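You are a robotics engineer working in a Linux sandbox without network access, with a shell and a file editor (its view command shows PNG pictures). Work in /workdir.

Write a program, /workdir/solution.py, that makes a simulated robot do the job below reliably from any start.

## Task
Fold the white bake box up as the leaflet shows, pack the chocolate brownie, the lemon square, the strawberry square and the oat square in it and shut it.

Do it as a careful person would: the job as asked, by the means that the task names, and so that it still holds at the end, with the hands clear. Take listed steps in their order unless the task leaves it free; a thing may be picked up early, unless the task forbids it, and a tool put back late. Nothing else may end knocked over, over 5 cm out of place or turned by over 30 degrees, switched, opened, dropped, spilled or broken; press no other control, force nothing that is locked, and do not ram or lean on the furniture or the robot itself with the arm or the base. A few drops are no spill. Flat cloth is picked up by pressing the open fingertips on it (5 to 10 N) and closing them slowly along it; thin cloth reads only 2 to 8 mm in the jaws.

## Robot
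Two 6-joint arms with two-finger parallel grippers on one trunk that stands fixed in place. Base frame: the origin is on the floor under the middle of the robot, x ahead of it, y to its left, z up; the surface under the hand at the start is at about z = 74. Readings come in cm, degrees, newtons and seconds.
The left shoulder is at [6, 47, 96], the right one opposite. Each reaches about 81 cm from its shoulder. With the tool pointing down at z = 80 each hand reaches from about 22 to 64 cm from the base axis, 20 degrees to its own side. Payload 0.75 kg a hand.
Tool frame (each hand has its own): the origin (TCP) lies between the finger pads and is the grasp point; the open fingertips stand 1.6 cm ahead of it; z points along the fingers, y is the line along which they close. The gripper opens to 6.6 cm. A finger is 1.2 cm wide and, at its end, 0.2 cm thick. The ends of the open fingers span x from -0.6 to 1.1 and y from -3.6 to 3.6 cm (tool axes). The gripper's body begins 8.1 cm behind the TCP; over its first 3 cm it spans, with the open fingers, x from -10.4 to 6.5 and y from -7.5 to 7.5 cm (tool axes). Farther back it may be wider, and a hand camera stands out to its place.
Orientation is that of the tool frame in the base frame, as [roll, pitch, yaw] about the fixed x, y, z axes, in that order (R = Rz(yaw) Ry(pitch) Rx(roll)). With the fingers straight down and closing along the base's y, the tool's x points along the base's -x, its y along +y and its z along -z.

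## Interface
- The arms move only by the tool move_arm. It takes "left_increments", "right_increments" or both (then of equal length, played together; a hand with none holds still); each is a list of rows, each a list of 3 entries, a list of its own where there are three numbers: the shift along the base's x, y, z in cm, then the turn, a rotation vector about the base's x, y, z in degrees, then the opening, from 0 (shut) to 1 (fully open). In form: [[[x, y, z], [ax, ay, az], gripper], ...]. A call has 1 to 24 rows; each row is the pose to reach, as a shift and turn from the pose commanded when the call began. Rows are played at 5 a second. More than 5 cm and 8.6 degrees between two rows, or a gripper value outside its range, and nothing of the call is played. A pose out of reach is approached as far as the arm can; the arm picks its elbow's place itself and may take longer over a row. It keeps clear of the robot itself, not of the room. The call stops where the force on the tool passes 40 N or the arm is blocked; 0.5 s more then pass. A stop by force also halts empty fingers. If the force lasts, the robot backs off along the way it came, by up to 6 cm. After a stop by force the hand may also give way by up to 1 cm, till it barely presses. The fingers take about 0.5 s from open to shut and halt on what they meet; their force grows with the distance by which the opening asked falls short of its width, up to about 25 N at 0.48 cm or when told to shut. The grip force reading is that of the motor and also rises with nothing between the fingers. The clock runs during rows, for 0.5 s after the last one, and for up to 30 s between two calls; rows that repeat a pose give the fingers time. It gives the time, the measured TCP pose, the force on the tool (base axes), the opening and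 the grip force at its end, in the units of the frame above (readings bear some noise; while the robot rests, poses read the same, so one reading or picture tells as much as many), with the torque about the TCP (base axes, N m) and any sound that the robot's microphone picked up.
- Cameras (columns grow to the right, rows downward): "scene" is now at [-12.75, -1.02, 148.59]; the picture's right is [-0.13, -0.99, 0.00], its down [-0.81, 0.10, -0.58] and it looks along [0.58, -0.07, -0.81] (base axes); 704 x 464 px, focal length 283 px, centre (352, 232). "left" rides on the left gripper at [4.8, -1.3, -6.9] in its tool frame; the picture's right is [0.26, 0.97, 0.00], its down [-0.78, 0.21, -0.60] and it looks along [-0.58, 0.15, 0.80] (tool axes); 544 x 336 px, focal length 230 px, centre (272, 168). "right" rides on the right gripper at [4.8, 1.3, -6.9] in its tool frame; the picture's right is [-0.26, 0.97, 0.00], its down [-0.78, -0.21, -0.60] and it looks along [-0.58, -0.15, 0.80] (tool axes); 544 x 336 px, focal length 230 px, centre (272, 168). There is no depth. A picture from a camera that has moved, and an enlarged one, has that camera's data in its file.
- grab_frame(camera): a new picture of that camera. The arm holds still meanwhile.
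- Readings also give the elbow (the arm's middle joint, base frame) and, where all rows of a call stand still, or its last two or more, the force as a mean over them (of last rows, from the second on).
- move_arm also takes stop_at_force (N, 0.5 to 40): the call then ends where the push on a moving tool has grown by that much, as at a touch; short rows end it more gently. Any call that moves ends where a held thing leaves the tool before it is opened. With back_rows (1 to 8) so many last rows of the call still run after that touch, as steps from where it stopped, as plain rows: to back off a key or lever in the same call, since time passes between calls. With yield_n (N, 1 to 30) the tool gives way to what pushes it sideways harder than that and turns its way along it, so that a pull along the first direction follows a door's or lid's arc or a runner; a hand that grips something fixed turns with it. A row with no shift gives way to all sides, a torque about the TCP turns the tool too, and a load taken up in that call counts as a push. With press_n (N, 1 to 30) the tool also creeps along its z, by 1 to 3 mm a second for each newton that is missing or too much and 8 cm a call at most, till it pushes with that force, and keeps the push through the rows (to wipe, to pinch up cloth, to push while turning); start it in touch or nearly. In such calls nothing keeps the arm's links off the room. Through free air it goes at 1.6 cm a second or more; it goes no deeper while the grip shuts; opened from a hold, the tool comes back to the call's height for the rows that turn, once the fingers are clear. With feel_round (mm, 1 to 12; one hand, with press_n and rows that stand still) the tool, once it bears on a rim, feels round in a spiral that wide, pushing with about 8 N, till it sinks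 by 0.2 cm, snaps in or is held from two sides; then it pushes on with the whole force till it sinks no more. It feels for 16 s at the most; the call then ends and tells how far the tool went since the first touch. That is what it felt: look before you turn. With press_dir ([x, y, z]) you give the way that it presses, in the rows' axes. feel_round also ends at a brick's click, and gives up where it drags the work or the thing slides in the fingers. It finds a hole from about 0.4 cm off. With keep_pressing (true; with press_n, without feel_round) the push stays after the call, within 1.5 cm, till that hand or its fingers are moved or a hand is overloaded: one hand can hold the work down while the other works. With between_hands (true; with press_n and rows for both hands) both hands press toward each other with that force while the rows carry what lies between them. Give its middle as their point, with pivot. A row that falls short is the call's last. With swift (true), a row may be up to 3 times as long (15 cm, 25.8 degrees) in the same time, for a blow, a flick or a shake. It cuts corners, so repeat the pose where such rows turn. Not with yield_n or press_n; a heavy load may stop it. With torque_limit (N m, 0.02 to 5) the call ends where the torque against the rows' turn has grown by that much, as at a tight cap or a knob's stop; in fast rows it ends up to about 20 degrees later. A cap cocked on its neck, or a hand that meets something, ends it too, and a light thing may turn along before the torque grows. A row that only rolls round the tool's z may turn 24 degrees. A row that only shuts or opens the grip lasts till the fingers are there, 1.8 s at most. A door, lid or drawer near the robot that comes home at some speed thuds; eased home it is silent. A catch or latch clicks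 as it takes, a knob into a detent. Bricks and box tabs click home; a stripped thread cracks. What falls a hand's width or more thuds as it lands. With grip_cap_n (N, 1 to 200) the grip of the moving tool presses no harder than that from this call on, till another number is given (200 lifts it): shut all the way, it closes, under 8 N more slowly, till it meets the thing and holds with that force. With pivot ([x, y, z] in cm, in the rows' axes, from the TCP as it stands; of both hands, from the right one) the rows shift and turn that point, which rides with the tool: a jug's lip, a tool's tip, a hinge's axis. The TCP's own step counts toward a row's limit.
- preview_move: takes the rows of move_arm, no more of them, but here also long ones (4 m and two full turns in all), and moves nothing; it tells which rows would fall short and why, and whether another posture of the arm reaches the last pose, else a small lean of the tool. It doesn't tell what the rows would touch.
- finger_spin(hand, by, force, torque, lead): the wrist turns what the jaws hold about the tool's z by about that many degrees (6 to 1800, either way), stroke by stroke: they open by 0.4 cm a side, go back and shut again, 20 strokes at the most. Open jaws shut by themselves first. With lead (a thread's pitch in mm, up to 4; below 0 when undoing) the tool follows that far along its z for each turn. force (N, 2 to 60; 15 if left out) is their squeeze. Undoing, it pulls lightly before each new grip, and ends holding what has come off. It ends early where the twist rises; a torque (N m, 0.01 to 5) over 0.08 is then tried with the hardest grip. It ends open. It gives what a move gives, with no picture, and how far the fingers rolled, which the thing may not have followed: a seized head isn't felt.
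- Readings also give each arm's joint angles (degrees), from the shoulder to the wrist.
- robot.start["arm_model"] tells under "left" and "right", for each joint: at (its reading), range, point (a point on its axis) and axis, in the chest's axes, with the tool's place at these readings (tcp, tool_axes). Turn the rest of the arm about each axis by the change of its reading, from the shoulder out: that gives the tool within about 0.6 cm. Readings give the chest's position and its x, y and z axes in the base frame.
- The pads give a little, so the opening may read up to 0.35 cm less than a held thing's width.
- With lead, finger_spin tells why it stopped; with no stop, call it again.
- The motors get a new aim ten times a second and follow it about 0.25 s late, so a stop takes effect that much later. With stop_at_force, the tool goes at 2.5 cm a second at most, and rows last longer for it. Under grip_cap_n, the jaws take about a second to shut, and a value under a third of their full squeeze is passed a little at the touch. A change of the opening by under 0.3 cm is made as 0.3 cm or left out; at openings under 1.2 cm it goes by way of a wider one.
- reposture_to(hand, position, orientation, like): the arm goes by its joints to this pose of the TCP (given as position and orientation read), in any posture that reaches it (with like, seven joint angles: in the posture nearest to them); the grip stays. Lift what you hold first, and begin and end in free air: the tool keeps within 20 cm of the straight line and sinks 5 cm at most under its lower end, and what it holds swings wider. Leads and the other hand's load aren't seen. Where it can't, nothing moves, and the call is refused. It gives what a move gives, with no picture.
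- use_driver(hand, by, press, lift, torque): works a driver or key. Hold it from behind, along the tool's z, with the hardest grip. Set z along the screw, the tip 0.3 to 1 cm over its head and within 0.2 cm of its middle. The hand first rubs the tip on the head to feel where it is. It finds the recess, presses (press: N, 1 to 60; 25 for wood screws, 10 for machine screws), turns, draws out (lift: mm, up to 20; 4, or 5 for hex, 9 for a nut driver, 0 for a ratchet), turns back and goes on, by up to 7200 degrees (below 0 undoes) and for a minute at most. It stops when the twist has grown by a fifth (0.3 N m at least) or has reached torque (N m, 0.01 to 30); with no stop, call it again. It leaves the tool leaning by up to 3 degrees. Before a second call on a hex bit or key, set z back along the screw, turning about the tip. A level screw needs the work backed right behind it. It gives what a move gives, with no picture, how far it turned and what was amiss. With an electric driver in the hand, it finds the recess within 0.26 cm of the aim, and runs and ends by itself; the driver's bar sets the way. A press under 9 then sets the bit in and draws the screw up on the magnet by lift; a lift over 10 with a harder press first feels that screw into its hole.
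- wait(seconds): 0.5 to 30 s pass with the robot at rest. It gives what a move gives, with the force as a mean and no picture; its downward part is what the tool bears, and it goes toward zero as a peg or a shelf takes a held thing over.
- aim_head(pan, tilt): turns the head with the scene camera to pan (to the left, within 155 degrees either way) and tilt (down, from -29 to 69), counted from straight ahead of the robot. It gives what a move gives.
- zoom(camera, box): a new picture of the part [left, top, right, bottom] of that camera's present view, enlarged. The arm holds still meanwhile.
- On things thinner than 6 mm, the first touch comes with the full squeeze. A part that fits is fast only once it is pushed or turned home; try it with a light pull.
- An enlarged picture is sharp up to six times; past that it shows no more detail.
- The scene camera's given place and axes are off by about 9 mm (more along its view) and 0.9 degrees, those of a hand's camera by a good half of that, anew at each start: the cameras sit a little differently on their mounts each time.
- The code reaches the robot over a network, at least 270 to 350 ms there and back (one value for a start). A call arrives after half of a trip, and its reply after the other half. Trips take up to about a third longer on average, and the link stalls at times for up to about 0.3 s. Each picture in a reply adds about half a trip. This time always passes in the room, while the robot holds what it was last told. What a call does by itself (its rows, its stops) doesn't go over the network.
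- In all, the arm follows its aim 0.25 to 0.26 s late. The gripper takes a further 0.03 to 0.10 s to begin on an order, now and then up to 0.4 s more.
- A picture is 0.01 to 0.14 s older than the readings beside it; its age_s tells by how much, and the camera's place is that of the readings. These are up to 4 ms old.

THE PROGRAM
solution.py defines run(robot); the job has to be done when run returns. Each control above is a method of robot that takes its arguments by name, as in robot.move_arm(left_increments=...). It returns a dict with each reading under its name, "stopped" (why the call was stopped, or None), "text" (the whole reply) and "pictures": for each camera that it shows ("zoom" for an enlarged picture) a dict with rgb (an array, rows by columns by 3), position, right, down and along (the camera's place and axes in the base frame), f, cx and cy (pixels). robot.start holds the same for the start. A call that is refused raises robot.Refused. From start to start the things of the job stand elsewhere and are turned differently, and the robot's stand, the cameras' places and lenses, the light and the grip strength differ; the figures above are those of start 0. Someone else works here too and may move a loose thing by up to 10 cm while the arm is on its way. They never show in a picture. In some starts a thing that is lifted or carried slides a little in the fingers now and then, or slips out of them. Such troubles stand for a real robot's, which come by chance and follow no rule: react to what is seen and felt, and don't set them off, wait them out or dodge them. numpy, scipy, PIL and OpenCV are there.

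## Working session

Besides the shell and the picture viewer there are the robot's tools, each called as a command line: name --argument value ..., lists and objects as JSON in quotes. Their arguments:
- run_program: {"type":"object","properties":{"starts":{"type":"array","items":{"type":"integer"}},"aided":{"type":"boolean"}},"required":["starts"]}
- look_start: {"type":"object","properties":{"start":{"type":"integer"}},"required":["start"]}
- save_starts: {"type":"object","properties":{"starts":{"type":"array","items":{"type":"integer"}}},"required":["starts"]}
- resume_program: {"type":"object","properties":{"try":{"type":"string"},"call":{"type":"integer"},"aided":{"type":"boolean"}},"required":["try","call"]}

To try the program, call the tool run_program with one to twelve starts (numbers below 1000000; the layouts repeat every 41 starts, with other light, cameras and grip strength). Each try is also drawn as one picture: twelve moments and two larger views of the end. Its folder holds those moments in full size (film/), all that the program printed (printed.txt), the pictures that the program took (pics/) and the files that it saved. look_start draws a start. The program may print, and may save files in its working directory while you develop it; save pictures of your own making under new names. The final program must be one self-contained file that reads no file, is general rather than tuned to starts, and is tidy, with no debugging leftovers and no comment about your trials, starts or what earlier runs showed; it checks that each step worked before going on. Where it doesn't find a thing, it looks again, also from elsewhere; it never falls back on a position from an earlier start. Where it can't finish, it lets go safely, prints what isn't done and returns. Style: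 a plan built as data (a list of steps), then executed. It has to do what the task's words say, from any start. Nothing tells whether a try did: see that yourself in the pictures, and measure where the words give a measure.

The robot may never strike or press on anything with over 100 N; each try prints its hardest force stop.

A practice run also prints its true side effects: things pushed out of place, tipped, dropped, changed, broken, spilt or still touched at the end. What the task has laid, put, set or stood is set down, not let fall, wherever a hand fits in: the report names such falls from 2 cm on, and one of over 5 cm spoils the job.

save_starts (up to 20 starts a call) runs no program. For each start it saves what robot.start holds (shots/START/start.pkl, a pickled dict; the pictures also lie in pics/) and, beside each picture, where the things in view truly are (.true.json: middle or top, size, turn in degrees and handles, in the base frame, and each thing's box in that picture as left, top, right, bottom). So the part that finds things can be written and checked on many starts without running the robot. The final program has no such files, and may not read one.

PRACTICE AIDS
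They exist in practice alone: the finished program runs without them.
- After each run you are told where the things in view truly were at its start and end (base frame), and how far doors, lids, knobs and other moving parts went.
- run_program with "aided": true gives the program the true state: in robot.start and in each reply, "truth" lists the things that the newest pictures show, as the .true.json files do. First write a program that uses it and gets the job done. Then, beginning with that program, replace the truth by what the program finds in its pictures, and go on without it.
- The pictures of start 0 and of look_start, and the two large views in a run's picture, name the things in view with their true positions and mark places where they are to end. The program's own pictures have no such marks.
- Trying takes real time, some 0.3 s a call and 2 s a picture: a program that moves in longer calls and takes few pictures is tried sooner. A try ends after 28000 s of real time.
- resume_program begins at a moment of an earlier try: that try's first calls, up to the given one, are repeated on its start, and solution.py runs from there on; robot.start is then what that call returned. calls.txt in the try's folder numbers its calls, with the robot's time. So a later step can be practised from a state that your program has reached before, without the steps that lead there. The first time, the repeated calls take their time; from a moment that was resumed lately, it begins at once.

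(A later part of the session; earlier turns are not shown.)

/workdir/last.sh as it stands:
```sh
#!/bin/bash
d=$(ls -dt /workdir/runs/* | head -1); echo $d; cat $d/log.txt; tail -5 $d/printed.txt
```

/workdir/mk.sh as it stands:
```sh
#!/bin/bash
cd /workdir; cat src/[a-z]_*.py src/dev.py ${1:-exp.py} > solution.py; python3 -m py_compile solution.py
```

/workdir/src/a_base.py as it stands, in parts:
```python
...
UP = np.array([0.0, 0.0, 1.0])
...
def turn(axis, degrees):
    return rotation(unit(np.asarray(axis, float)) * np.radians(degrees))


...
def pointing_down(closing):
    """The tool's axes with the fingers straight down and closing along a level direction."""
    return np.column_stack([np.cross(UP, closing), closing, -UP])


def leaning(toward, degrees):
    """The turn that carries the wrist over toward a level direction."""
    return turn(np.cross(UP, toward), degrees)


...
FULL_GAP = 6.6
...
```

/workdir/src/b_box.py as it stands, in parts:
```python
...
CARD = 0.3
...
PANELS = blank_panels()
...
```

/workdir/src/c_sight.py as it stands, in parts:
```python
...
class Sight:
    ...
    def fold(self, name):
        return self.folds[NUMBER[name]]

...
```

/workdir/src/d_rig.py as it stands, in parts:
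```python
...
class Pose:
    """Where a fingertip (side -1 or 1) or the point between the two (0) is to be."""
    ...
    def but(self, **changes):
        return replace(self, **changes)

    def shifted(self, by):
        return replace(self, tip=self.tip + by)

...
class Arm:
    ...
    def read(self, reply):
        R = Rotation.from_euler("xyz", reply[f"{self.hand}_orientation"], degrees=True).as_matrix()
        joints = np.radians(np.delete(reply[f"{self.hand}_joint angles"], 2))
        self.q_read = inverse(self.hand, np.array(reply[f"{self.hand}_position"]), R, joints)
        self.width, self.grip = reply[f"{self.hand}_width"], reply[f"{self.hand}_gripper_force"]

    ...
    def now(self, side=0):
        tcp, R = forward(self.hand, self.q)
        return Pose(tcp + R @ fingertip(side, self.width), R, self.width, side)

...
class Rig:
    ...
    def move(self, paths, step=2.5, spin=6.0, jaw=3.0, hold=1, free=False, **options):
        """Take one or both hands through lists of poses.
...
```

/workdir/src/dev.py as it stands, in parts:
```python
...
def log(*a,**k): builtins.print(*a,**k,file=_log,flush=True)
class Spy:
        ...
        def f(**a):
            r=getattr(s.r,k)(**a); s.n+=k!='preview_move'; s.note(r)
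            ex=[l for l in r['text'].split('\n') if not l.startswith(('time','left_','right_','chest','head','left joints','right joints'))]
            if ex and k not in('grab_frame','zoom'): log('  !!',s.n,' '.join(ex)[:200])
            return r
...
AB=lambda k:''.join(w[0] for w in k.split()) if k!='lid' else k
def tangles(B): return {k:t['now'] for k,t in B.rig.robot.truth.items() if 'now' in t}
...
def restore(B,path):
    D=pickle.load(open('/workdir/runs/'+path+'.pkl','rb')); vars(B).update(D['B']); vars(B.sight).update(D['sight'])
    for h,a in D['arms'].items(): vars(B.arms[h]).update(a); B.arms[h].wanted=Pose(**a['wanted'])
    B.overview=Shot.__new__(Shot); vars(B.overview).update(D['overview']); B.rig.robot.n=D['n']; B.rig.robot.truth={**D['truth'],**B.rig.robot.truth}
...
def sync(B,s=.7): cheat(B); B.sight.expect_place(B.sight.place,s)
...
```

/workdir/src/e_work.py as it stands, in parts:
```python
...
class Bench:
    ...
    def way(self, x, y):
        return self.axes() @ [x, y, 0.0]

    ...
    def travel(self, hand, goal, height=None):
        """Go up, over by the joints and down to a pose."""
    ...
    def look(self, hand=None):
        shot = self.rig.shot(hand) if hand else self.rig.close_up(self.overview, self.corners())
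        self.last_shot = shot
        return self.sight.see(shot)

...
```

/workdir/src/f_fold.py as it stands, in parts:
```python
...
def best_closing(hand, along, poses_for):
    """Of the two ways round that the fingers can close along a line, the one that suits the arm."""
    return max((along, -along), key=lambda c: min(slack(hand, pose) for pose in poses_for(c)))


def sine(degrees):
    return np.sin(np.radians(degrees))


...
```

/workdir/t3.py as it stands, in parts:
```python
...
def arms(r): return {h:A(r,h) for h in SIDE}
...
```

```bash
cd /workdir; ./last.sh | cut -c1-150 | head -60
```

```text
/workdir/runs/027_start8
65 rs pinch True 0 d1.2 z0.10 tip 7.0,0.1,0.3 e -0.1,-0.0,0.0 w6.02 g9 F-2,-1,31 box 0.6,-0.0,-0.3 
66  to 51 w5.69 tip 6.9,0.1,0.5 e -0.4,0.1,-0.3 w4.79 g0 F8,1,19 box 0.5,0.1,-0.3 
67  up tip 7.2,0.1,7.5 e 0.2,-0.0,0.2 w6.54 g0 F-0,-1,-2 box 0.4,0.2,-0.3 
71 rs pinch True 0 d1.1 z0.12 tip 7.0,0.1,0.3 e -0.2,-0.0,0.0 w5.92 g10 F-3,-2,31 box 0.5,-0.0,0.0 
72  to 51 w5.64 tip 7.0,-0.0,0.5 e -0.4,0.1,-0.3 w4.76 g0 F8,1,18 box 0.5,-0.0,0.0 
73  up tip 7.3,0.1,7.7 e 0.0,0.1,0.4 w6.47 g0 F-1,-1,-1 box 0.4,-0.0,0.0 
77 rs pinch True 0 d1.1 z0.08 tip 7.0,0.2,0.3 e -0.1,-0.0,0.0 w5.95 g9 F-7,-0,29 box 0.5,-0.1,0.1 
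78  to 51 w5.66 tip 6.9,0.1,0.5 e -0.4,0.1,-0.3 w4.83 g0 F8,1,18 box 0.5,-0.1,0.1 
79  up tip 7.2,0.2,7.6 e 0.1,0.0,0.3 w6.51 g0 F0,0,-2 box 0.3,-0.0,0.1 rs=1
83 rs pinch True 1 d1.1 z0.13 tip 7.1,0.1,0.3 e -0.2,-0.1,0.0 w5.92 g9 F-3,-1,32 box 0.6,-0.1,0.1 
84  to 51 w5.61 tip 7.0,0.1,0.5 e -0.4,0.1,-0.3 w4.76 g0 F2,3,23 box 0.6,-0.1,0.1 
85  up tip 7.4,0.1,7.7 e 0.1,-0.0,0.4 w6.51 g0 F-0,0,-2 box 0.6,-0.0,0.1 
89 rs pinch True 1 d1.2 z0.10 tip 7.0,0.1,0.3 e -0.1,-0.0,-0.0 w5.92 g9 F-1,-1,30 box 0.5,-0.0,0.4 
90  to 52 w5.66 tip 6.9,0.0,0.4 e -0.4,0.1,-0.3 w4.79 g0 F5,2,20 box 0.4,-0.0,0.4 
91  up tip 7.2,0.1,7.8 e 0.0,0.1,0.5 w6.44 g0 F0,-0,-2 box 0.4,0.1,0.4 
95 rs pinch True 1 d1.1 z0.11 tip 7.0,0.0,0.3 e -0.1,-0.1,-0.0 w5.92 g9 F-6,0,31 box 0.5,-0.0,0.3 
96  to 52 w5.65 tip 6.9,-0.1,0.4 e -0.4,0.1,-0.3 w4.79 g0 F8,-0,16 box 0.5,-0.0,0.3 
97  up tip 7.3,-0.1,7.8 e 0.1,-0.1,0.5 w6.47 g0 F-0,-1,-2 box 0.4,0.1,0.3 
101 ls pinch True 0 d1.1 z0.11 tip -7.5,0.1,0.3 e -0.2,0.0,0.0 w5.88 g9 F11,-3,22 box 0.2,0.0,-0.1 
102  to 50 w5.60 tip -7.3,0.2,0.3 e 0.2,0.2,-0.4 w4.79 g0 F-13,-2,26 box 0.5,0.0,-0.1 
103  up tip -7.3,-0.1,7.5 e 0.1,-0.1,0.2 w6.44 g0 F-1,0,-3 box 0.6,-0.1,-0.1 
107 ls pinch True 0 d1.1 z0.10 tip -7.5,0.1,0.3 e -0.2,0.0,0.0 w5.88 g10 F9,-3,22 box 0.2,0.0,0.3 
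108  to 50 w5.60 tip -7.3,0.2,0.4 e 0.2,0.2,-0.5 w4.58 g0 F-13,-2,24 box 0.5,0.0,-0.7 
109  up tip -7.2,0.1,7.3 e 0.0,0.0,-0.0 w6.61 g0 F0,-0,-2 box 0.6,-0.1,-0.7 
113 ls pinch True 0 d0.9 z0.10 tip -7.8,0.2,0.3 e -0.2,0.1,0.0 w5.74 g9 F10,-3,20 box 0.1,0.0,-0.3 
114  to 49 w5.50 tip -7.6,0.4,0.3 e 0.2,0.2,-0.5 w4.51 g0 F-13,-1,25 box 0.4,0.0,-0.3 
115  up tip -7.6,0.1,7.3 e 0.0,-0.0,-0.0 w6.40 g0 F-0,1,-3 box 0.5,0.0,-0.3 
119 ls pinch True 0 d0.8 z0.15 tip -7.9,0.2,0.3 e -0.1,0.1,0.0 w5.71 g9 F10,-2,21 box 0.1,0.1,0.3 
120  to 49 w5.46 tip -7.7,0.3,0.4 e 0.2,0.2,-0.4 w4.51 g0 F-13,-2,23 box 0.4,0.1,-0.7 
121  up tip -7.6,-0.1,7.3 e 0.1,-0.2,-0.0 w6.58 g0 F0,-1,-3 box 0.5,0.0,-0.7 
125 ls pinch True 0 d1.1 z0.10 tip -7.4,0.1,0.3 e -0.2,0.0,0.0 w5.95 g9 F10,-2,22 box 0.2,-0.0,-0.3 
126  to 51 w5.61 tip -7.3,0.3,0.4 e 0.1,0.2,-0.4 w4.76 g0 F-14,-1,27 box 0.5,-0.0,-0.3 
127  up tip -7.3,0.1,7.5 e 0.1,0.0,0.2 w6.44 g0 F1,-0,-3 box 0.6,-0.0,-0.3 
131 ls pinch True 0 d0.9 z0.12 tip -7.8,0.2,0.3 e -0.1,0.0,0.0 w5.71 g10 F11,-2,22 box 0.1,0.0,0.1 
132  to 49 w5.47 tip -7.7,0.2,0.4 e 0.2,0.1,-0.5 w4.44 g0 F-13,-0,25 box 0.3,0.0,-0.9 ls=1
133  up tip -7.5,0.2,7.3 e 0.2,0.0,-0.0 w6.51 g0 F-0,0,-2 box 0.5,-0.1,-0.9 
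SAVED sides call 136
  !! 137 left hand out of reach, approached as far as the arm can: row 16 (row 16: joint 5 at its end (1 is at the shoulder); short by 0.7 cm and 5.0 
Traceback (most recent call last): | File "solution.py", line 979, in run | File "solution.py", line 993, in main | File "solution.py", line 911, in t
137 crash  box 0.5,-0.1,-0.9 
```

```bash
cd /workdir; cat > exp.py <<'E'
def trial(B,h,name,lean1,lean2,cap1,cap2,spin,press=30):
    arm=B.arms[h]; length=PANELS[name].length; P=PANELS[name]; inset=1.3 if length>4.5 else 1.9
    def geo(): return B.at(*P.crease[:2],CARD),B.way(*P.out[:2])
    middle,out=geo()
    def pose(c,a): return Pose(middle-out*inset+UP*.2*sine(max(a,0)),leaning(-out,a)@pointing_down(c),FULL_GAP,-int(np.sign(c@out)))
    c=best_closing(h,out,lambda c:[pose(c,0),pose(c,30)])
    if np.linalg.norm(arm.wanted.tip-middle)>8: B.travel(h,pose(c,0).shifted(UP*6))
    sync(B,.5); a0=B.sight.fold(name); ok=B.look(h); middle,out=geo(); c=out*np.sign(c@out); st=pose(c,lean1)
    zs=lambda:'%.2f/%.2f w%.2f g%.0f'%(*[arm.now(s).tip[2]-74 for s in(st.side,-st.side)],arm.width,arm.grip)
    B.move(h,st.shifted(UP*1.5),st.shifted(UP*.1),st.but(push=-press*UP),step=.9,hold=2)
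    miss=(arm.now(st.side).tip-st.tip)*[1,1,0]; w=length+inset-miss@out
    at=lambda a,w:pose(c,a).shifted(miss).but(push=-press*UP,gap=w-.8,width=w)
    B.move(h,at(lean1,w),step=.15,hold=4,grip_cap_n=cap1); m=[zs()]
    if lean2!=lean1: B.move(h,at(lean2,w),hold=2); m+=[zs()]
    if cap2!=cap1: B.move(h,at(lean2,w),hold=3,grip_cap_n=cap2); m+=[zs()]
    with suppress(Trouble): B.move(h,at(24,arm.width-.1),spin=spin,hold=1)
    a=tangles(B).get(name); m+=[zs()]
    up=pose(c,5).shifted(miss); B.move(h,up.but(push=-8*UP),up.shifted(UP*.6),pose(c,0).shifted(UP*6),jaw=.5)
    log(B.rig.robot.n,AB(name),(lean1,lean2,cap1,cap2,spin),' | '.join(m),'A %.0f->%.0f'%(a0,a or 0))
    return (a or 0)>20
def main(B):
    restore(B,'017_start8/cal'); h='left'
    V=[(-2.6,-5.5,6,11,4),(-4,-4,12,12,4),(-2.6,-5.5,6,8,4),(-4,-4,16,16,4),(-2.6,-7,6,14,4),(-5.5,-5.5,14,14,4)]
    k=0
    for name in('right side','left side','right lid wing','left lid wing','lid flap'):
        for i in range(5):
            ok=trial(B,h,name,*V[k%6]); k+=1
            if ok: break
E
./mk.sh; python3 mock.py 8 2>&1 | tail -3
```

```text
mock ok; limit rows 0 [] []
```

resume_program --try "017_start8" --call 60 --aided true

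```text
start 8: the program ran to its end; ended at 248 s after 36 calls; force stops 0; side effects: none; picture: runs/028_start8/film.png
truly, at the start (base frame, cm): white bake box middle [40.4, 20.9, 74.1], turned -14.0 degrees; chocolate brownie middle [62.3, -30.2, 76.2], turned 37.0 degrees; white bake box inside top [40.4, 21.1, 74.3], turned -14.0 degrees; lemon square middle [57.0, -23.9, 76.2], turned 30.0 degrees; strawberry square middle [53.0, -16.6, 76.2], turned 36.0 degrees; oat square middle [47.8, -10.3, 76.2], turned 32.0 degrees; white bake box front wall middle [37.8, 10.1, 74.1], turned to -0.0 degrees (shut 90.0, open 0.0); white bake box wall top middle [37.1, 7.4, 74.1], turned to -0.0 degrees (shut 90.0, open 0.0); white bake box left front ear middle [27.4, 12.5, 74.1], turned to -0.0 degrees (shut 90.0, open 0.0); white bake box inner wall middle [36.5, 4.7, 74.1], turned to 0.0 degrees (shut 90.0, open 0.0); white bake box left side middle [30.1, 23.4, 74.1], turned to 0.0 degrees (shut 90.0, open 0.0); white bake box right front ear middle [48.1, 7.5, 74.1], turned to -0.0 degrees (shut 90.0, open 0.0); slate board middle [55.0, -20.2, 74.6], turned 34.0 degrees; white bake box right side middle [50.7, 18.4, 74.1], turned to 0.0 degrees (shut 90.0, open 0.0); white bake box back wall middle [43.0, 31.7, 74.1], turned to -0.0 degrees (shut 90.0, open 0.0); white bake box left back ear middle [32.7, 34.2, 74.1], turned to 0.0 degrees (shut 90.0, open 0.0)
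truly, at the end (base frame, cm): white bake box middle [34.8, 22.0, 74.2], turned -10.0 degrees; chocolate brownie middle [62.3, -30.2, 76.2], turned 37.0 degrees; white bake box inside top [34.8, 22.1, 74.3], turned -10.0 degrees; lemon square middle [57.0, -23.9, 76.2], turned 30.0 degrees; strawberry square middle [53.0, -16.6, 76.2], turned 36.0 degrees; oat square middle [47.8, -10.3, 76.2], turned 32.0 degrees; white bake box left side middle [24.3, 23.7, 74.2], turned to 0.0 degrees (shut 90.0, open 0.0); white bake box left front ear middle [22.5, 12.6, 74.2], turned to 0.1 degrees (shut 90.0, open 0.0); white bake box left back ear middle [26.2, 34.6, 74.2], turned to 0.0 degrees (shut 90.0, open 0.0); white bake box front wall middle [32.9, 11.0, 74.2], turned to 0.3 degrees (shut 90.0, open 0.0); white bake box back wall middle [36.6, 32.9, 74.1], turned to -0.0 degrees (shut 90.0, open 0.0); white bake box wall top middle [32.5, 8.2, 74.2], turned to 0.1 degrees (shut 90.0, open 0.0); white bake box inner wall middle [32.0, 5.5, 74.2], turned to 0.0 degrees (shut 90.0, open 0.0); white bake box right side middle [45.2, 20.2, 74.4], turned to 6.3 degrees (shut 90.0, open 0.0); white bake box left lid wing middle [29.0, 45.3, 74.2], turned to 0.0 degrees (shut 90.0, open 0.0); white bake box right front ear middle [43.4, 9.1, 74.4], turned to 0.1 degrees (shut 90.0, open 0.0)
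truly, parts that move: white bake box front wall turns from 90 (shut) to 0 (open) degrees: -0 at the start, -0 to 0.4 on the way, 0.3 at the end; white bake box wall top turns from 90 (shut) to 0 (open) degrees: -0 at the start, -0 to 0.1 on the way, 0.1 at the end; white bake box left front ear turns from 90 (shut) to 0 (open) degrees: -0 at the start, -0 to 0.1 on the way, 0.1 at the end; white bake box inner wall turns from 90 (shut) to 0 (open) degrees: 0 at the start, 0 to 0 on the way, 0 at the end; white bake box left side turns from 90 (shut) to 0 (open) degrees: 0 at the start, 0 to 0 on the way, 0 at the end; white bake box right front ear turns from 90 (shut) to 0 (open) degrees: -0 at the start, -0 to 0.1 on the way, 0.1 at the end; white bake box right side turns from 90 (shut) to 0 (open) degrees: 0 at the start, 0 to 25 on the way, 6.3 at the end; white bake box back wall turns from 90 (shut) to 0 (open) degrees: -0 at the start, -0 to 0.1 on the way, -0 at the end
```

```bash
cd /workdir; ./last.sh | cut -c1-170 | head -60
```

```text
/workdir/runs/028_start8
69 rs (-2.6, -5.5, 6, 11, 4) 0.30/0.09 w6.05 g8 | 0.36/0.05 w5.28 g0 | 0.36/0.05 w5.28 g0 | 0.37/1.96 w4.17 g0 A 0->0
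74 rs (-4, -4, 12, 12, 4) 0.29/0.02 w5.49 g10 | 0.38/2.01 w4.30 g0 A 0->0
81 rs (-2.6, -5.5, 6, 8, 4) 0.28/0.10 w5.84 g5 | 0.31/0.02 w4.97 g0 | 0.31/0.02 w4.93 g0 | 0.38/1.80 w3.74 g0 A 0->3
86 rs (-4, -4, 16, 16, 4) 0.28/0.05 w5.46 g13 | 0.37/2.06 w4.44 g0 A 3->4
93 rs (-2.6, -7, 6, 14, 4) 0.28/0.06 w5.81 g7 | 0.41/0.00 w4.97 g0 | 0.41/0.00 w4.97 g0 | 0.40/2.18 w4.58 g12 A 4->25
  !! 96 left hand out of reach, approached as far as the arm can: row 6 (row 6: the arm would meet the robot's body; short by 0.5 cm and 0.0 degrees)
Traceback (most recent call last): | File "solution.py", line 979, in run | File "solution.py", line 1010, in main | File "solution.py", line 993, in trial | File "soluti
96 crash  box 0.5,-0.1,-0.4 rs=6
```

```bash
cd /workdir; cat > exp.py <<'E'
def trial(B,h,name,lean1,cap,rolls,press=30,tilt=0,along=0):
    arm=B.arms[h]; length=PANELS[name].length; P=PANELS[name]; inset=1.3 if length>4.5 else 1.9
    def geo(): return B.at(*P.crease[:2],CARD)+B.way(*P.axis[:2])*along,B.way(*P.out[:2])
    middle,out=geo()
    def pose(c,a): return Pose(middle-out*inset+UP*(.2*sine(max(a,0))+.6*abs(sine(tilt))),leaning(-out,a)@turn(out,tilt)@pointing_down(c),FULL_GAP,-int(np.sign(c@out)))
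    c=best_closing(h,out,lambda c:[pose(c,0),pose(c,30)])
    if np.linalg.norm(arm.wanted.tip-middle)>8: B.travel(h,pose(c,0).shifted(UP*6))
    sync(B,.5); a0=B.sight.fold(name); ok=B.look(h); middle,out=geo(); c=out*np.sign(c@out); st=pose(c,lean1)
    B.move(h,st.shifted(UP*1.5),st.shifted(UP*.1),st.but(push=-press*UP),step=.9,hold=2)
    miss=(arm.now(st.side).tip-st.tip)*[1,1,0]; w=length+inset-miss@out
    at=lambda a,w:pose(c,a).shifted(miss).but(push=-press*UP,gap=w-.8,width=w)
    def zs():
        z=arm.now(-st.side).tip[2]-74; a=tangles(B).get(name,0)
        return '%.1f(%.2f w%.2f g%.0f)'%(a,.3+length*sine(a)-z,arm.width,arm.grip)
    B.move(h,at(lean1,w),step=.15,hold=4,grip_cap_n=cap); m=['d%.2f'%(w-length),zs()]; w=arm.width
    with suppress(Trouble):
        for a in rolls:
            B.move(h,at(a,w),spin=4,hold=0); m+=[zs()]
            if arm.grip<1: break
    up=pose(c,5).shifted(miss); B.move(h,up.but(push=-8*UP),up.shifted(UP*.6),pose(c,0).shifted(UP*6),jaw=.5)
    log(B.rig.robot.n,(lean1,cap,tilt),' '.join(m))
def main(B):
    restore(B,'017_start8/cal'); h='left'
    for cap,tilt in((11,0),(8,0),(16,0),(11,12),(11,-12)):
        trial(B,h,'right side',-3.2,cap,(1,1,1,4,4,4,7,7),tilt=tilt)
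E
./mk.sh; python3 mock.py 8 2>&1 | tail -3
```

```text
mock ok; limit rows 0 [] []
```

resume_program --try "017_start8" --call 60 --aided true

```text
start 8: the program ran to its end; ended at 259 s after 58 calls; force stops 0; side effects: none; picture: runs/029_start8/film.png
truly, at the start (base frame, cm): white bake box middle [40.4, 20.9, 74.1], turned -14.0 degrees; chocolate brownie middle [62.3, -30.2, 76.2], turned 37.0 degrees; white bake box inside top [40.4, 21.1, 74.3], turned -14.0 degrees; lemon square middle [57.0, -23.9, 76.2], turned 30.0 degrees; strawberry square middle [53.0, -16.6, 76.2], turned 36.0 degrees; oat square middle [47.8, -10.3, 76.2], turned 32.0 degrees; white bake box front wall middle [37.8, 10.1, 74.1], turned to -0.0 degrees (shut 90.0, open 0.0); white bake box wall top middle [37.1, 7.4, 74.1], turned to -0.0 degrees (shut 90.0, open 0.0); white bake box left front ear middle [27.4, 12.5, 74.1], turned to -0.0 degrees (shut 90.0, open 0.0); white bake box inner wall middle [36.5, 4.7, 74.1], turned to 0.0 degrees (shut 90.0, open 0.0); white bake box left side middle [30.1, 23.4, 74.1], turned to 0.0 degrees (shut 90.0, open 0.0); white bake box right front ear middle [48.1, 7.5, 74.1], turned to -0.0 degrees (shut 90.0, open 0.0); slate board middle [55.0, -20.2, 74.6], turned 34.0 degrees; white bake box right side middle [50.7, 18.4, 74.1], turned to 0.0 degrees (shut 90.0, open 0.0); white bake box back wall middle [43.0, 31.7, 74.1], turned to -0.0 degrees (shut 90.0, open 0.0); white bake box left back ear middle [32.7, 34.2, 74.1], turned to 0.0 degrees (shut 90.0, open 0.0)
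truly, at the end (base frame, cm): white bake box middle [39.1, 21.3, 74.2], turned -13.0 degrees; chocolate brownie middle [62.3, -30.2, 76.2], turned 37.0 degrees; white bake box inside top [39.1, 21.4, 74.3], turned -13.0 degrees; lemon square middle [57.0, -23.9, 76.2], turned 30.0 degrees; strawberry square middle [53.0, -16.6, 76.2], turned 36.0 degrees; oat square middle [47.8, -10.3, 76.2], turned 32.0 degrees; white bake box right side middle [49.4, 18.9, 74.2], turned to 0.0 degrees (shut 90.0, open 0.0); white bake box right front ear middle [46.9, 7.9, 74.2], turned to 0.0 degrees (shut 90.0, open 0.0); white bake box right back ear middle [51.9, 29.7, 74.2], turned to 0.0 degrees (shut 90.0, open 0.0); white bake box front wall middle [36.6, 10.4, 74.2], turned to 0.1 degrees (shut 90.0, open 0.0); white bake box back wall middle [41.6, 32.1, 74.2], turned to 0.0 degrees (shut 90.0, open 0.0); white bake box wall top middle [36.0, 7.7, 74.2], turned to -0.0 degrees (shut 90.0, open 0.0); white bake box inner wall middle [35.4, 5.0, 74.2], turned to -0.0 degrees (shut 90.0, open 0.0); white bake box left side middle [28.7, 23.6, 74.2], turned to 0.0 degrees (shut 90.0, open 0.0); white bake box right lid wing middle [53.4, 40.6, 74.2], turned to 0.0 degrees (shut 90.0, open 0.0); white bake box left front ear middle [26.2, 12.7, 74.2], turned to 0.0 degrees (shut 90.0, open 0.0)
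truly, parts that move: white bake box front wall turns from 90 (shut) to 0 (open) degrees: -0 at the start, -0 to 0.1 on the way, 0.1 at the end; white bake box wall top turns from 90 (shut) to 0 (open) degrees: -0 at the start, -0 to -0 on the way, -0 at the end; white bake box left front ear turns from 90 (shut) to 0 (open) degrees: -0 at the start, -0 to -0 on the way, 0 at the end; white bake box inner wall turns from 90 (shut) to 0 (open) degrees: 0 at the start, 0 to 0 on the way, -0 at the end; white bake box left side turns from 90 (shut) to 0 (open) degrees: 0 at the start, 0 to 0 on the way, 0 at the end; white bake box right front ear turns from 90 (shut) to 0 (open) degrees: -0 at the start, -0 to -0 on the way, 0 at the end; white bake box right side turns from 90 (shut) to 0 (open) degrees: 0 at the start, 0 to 12 on the way, 0 at the end; white bake box back wall turns from 90 (shut) to 0 (open) degrees: -0 at the start, -0 to -0 on the way, 0 at the end
```

```bash
cd /workdir; ./last.sh | cut -c1-270 | head -60
```

```text
/workdir/runs/029_start8
74 (-3.2, 11, 0) d1.14 0.1(0.23 w5.92 g9) 4.2(0.20 w5.92 g9) 4.3(0.20 w5.92 g9) 4.5(0.21 w5.92 g10) 8.0(0.22 w5.88 g9) 8.3(0.23 w5.88 g9) 8.3(0.22 w5.88 g9) 11.9(0.22 w5.84 g10) 11.9(0.22 w5.84 g9)
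86 (-3.2, 8, 0) d1.02 0.0(0.25 w5.81 g5) 4.5(0.26 w5.77 g9) 4.6(0.26 w5.77 g9) 4.6(0.25 w5.77 g9) 8.0(0.23 w5.74 g8) 8.1(0.24 w5.74 g8) 8.1(0.23 w5.74 g8) 11.3(0.23 w5.71 g7) 11.4(0.23 w5.71 g8)
98 (-3.2, 16, 0) d1.17 0.5(0.27 w5.92 g16) 5.0(0.25 w5.92 g15) 5.3(0.25 w5.88 g14) 5.4(0.25 w5.88 g14) 8.6(0.27 w5.88 g14) 8.7(0.27 w5.88 g14) 8.7(0.27 w5.88 g14) 11.8(0.24 w5.84 g14) 12.0(0.24 w5.84 g14)
110 (-3.2, 11, 12) d1.09 0.1(0.21 w5.63 g10) 3.9(0.21 w5.63 g9) 4.1(0.20 w5.63 g9) 4.1(0.19 w5.63 g9) 6.2(0.12 w5.56 g10) 6.2(0.12 w5.56 g10) 6.2(0.12 w5.56 g10) 9.2(0.14 w5.56 g9) 9.3(0.13 w5.56 g9)
118 (-3.2, 11, -12) d0.97 0.0(0.09 w5.77 g10) 0.0(-0.22 w5.04 g2) 0.0(-0.23 w5.04 g2) 0.0(-0.23 w5.00 g1) 0.0(-0.46 w4.97 g0)
```

```bash
cd /workdir; python3 - <<'E'
s=open('exp.py').read()
s=s.replace("gap=w-.8,width=w)","gap=0,width=w)").replace("step=.15,hold=4,grip_cap_n=cap","jaw=.3,hold=4,grip_cap_n=cap")
s=s.replace("B.move(h,at(a,w),spin=4,hold=0)","B.move(h,at(a,w-.35*(a/42)**2).but(push=-np.interp(a,[20,40],[press,24])*UP),spin=5,hold=0)")
s=s.replace("if arm.grip<1: break","if arm.width<w-1: break")
s=s.replace("B.move(h,up.but(push=-8*UP)","B.move(h,arm.wanted.but(gap=arm.width,width=arm.width),up.but(push=-8*UP)")
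a=s.index("    for cap,tilt")
s=s[:a]+'''    trial(B,h,'left side',-3.2,11,(8,13,18,24,32,42))
    trial(B,h,'right side',-3.2,11,(8,13,18,24,32,42))
    for n in('right lid wing','left lid wing','lid flap'): trial(B,h,n,-3.2,11,(42,))
'''
open('exp.py','w').write(s)
E
./mk.sh; python3 mock.py 8 2>&1 | tail -3
```

```text
mock ok; limit rows 0 [] []
```

resume_program --try "017_start8" --call 60 --aided true

```text
start 8: the program ran to its end; ended at 183 s after 7 calls; force stops 1, the hardest at 52 N; side effects: bake box is still touched; picture: runs/030_start8/film.png
truly, at the start (base frame, cm): white bake box middle [40.4, 20.9, 74.1], turned -14.0 degrees; chocolate brownie middle [62.3, -30.2, 76.2], turned 37.0 degrees; white bake box inside top [40.4, 21.1, 74.3], turned -14.0 degrees; lemon square middle [57.0, -23.9, 76.2], turned 30.0 degrees; strawberry square middle [53.0, -16.6, 76.2], turned 36.0 degrees; oat square middle [47.8, -10.3, 76.2], turned 32.0 degrees; white bake box front wall middle [37.8, 10.1, 74.1], turned to -0.0 degrees (shut 90.0, open 0.0); white bake box wall top middle [37.1, 7.4, 74.1], turned to -0.0 degrees (shut 90.0, open 0.0); white bake box left front ear middle [27.4, 12.5, 74.1], turned to -0.0 degrees (shut 90.0, open 0.0); white bake box inner wall middle [36.5, 4.7, 74.1], turned to 0.0 degrees (shut 90.0, open 0.0); white bake box left side middle [30.1, 23.4, 74.1], turned to 0.0 degrees (shut 90.0, open 0.0); white bake box right front ear middle [48.1, 7.5, 74.1], turned to -0.0 degrees (shut 90.0, open 0.0); slate board middle [55.0, -20.2, 74.6], turned 34.0 degrees; white bake box right side middle [50.7, 18.4, 74.1], turned to 0.0 degrees (shut 90.0, open 0.0); white bake box back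 wall middle [43.0, 31.7, 74.1], turned to -0.0 degrees (shut 90.0, open 0.0); white bake box left back ear middle [32.7, 34.2, 74.1], turned to 0.0 degrees (shut 90.0, open 0.0)
truly, at the end (base frame, cm): white bake box middle [39.5, 21.2, 74.1], turned -14.0 degrees; chocolate brownie middle [62.3, -30.2, 76.2], turned 37.0 degrees; white bake box inside top [39.6, 21.4, 74.3], turned -14.0 degrees; lemon square middle [57.0, -23.9, 76.2], turned 30.0 degrees; strawberry square middle [53.0, -16.6, 76.2], turned 36.0 degrees; oat square middle [47.8, -10.3, 76.2], turned 32.0 degrees; white bake box left side middle [29.2, 23.9, 74.2], turned to 1.2 degrees (shut 90.0, open 0.0); white bake box left front ear middle [26.5, 13.0, 74.2], turned to 0.0 degrees (shut 90.0, open 0.0); white bake box left back ear middle [32.0, 34.6, 74.2], turned to 0.0 degrees (shut 90.0, open 0.0); white bake box front wall middle [36.8, 10.5, 74.2], turned to 0.0 degrees (shut 90.0, open 0.0); white bake box back wall middle [42.3, 32.0, 74.2], turned to 0.0 degrees (shut 90.0, open 0.0); white bake box wall top middle [36.1, 7.8, 74.2], turned to -0.0 degrees (shut 90.0, open 0.0); white bake box inner wall middle [35.4, 5.1, 74.2], turned to -0.0 degrees (shut 90.0, open 0.0); white bake box right side middle [49.8, 18.6, 74.2], turned to 0.0 degrees (shut 90.0, open 0.0); white bake box left lid wing middle [35.7, 45.0, 74.2], turned to 0.0 degrees (shut 90.0, open 0.0); white bake box right front ear middle [47.0, 7.7, 74.2], turned to 0.0 degrees (shut 90.0, open 0.0)
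truly, parts that move: white bake box front wall turns from 90 (shut) to 0 (open) degrees: -0 at the start, -0 to -0 on the way, 0 at the end; white bake box wall top turns from 90 (shut) to 0 (open) degrees: -0 at the start, -0 to -0 on the way, -0 at the end; white bake box left front ear turns from 90 (shut) to 0 (open) degrees: -0 at the start, -0 to -0 on the way, 0 at the end; white bake box inner wall turns from 90 (shut) to 0 (open) degrees: 0 at the start, 0 to 0 on the way, -0 at the end; white bake box left side turns from 90 (shut) to 0 (open) degrees: 0 at the start, 0 to 1.2 on the way, 1.2 at the end; white bake box right front ear turns from 90 (shut) to 0 (open) degrees: -0 at the start, -0 to -0 on the way, 0 at the end; white bake box right side turns from 90 (shut) to 0 (open) degrees: 0 at the start, 0 to 0 on the way, 0 at the end; white bake box back wall turns from 90 (shut) to 0 (open) degrees: -0 at the start, -0 to -0 on the way, 0 at the end
```

```bash
cd /workdir; ./last.sh | cut -c1-270 | head -60
```

```text
/workdir/runs/030_start8
  !! 67 stops so far: 1, the hardest at 52 N stopped in row 5 (left hand): the force on the tool passed its limit at 52 N (the readings are from after the stop); the commanded pose is now the measured one
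Traceback (most recent call last): | File "solution.py", line 979, in run | File "solution.py", line 1007, in main | File "solution.py", line 1003, in trial | File "solution.py", line 737, in move | File "solution.py", line 653, in move | File "solution.py", line 679, i
67 crash  box -0.2,0.1,-0.4 ls=1
```

```bash
cd /workdir; ls; wc -l src/*.py exp.py
```

```text
__pycache__
calfit.pkl
dv.py
exp.py
kin.py
last.sh
lib1.py
mk.sh
mock.py
mont.py
old
pics
runs
shots
solution.py
src
start0
t1.py
t2.py
t3.py
t4.py
vis.py
  159 src/a_base.py
  101 src/b_box.py
  244 src/c_sight.py
  176 src/d_rig.py
   60 src/dev.py
  125 src/e_work.py
  118 src/f_fold.py
   26 exp.py
 1009 total
```

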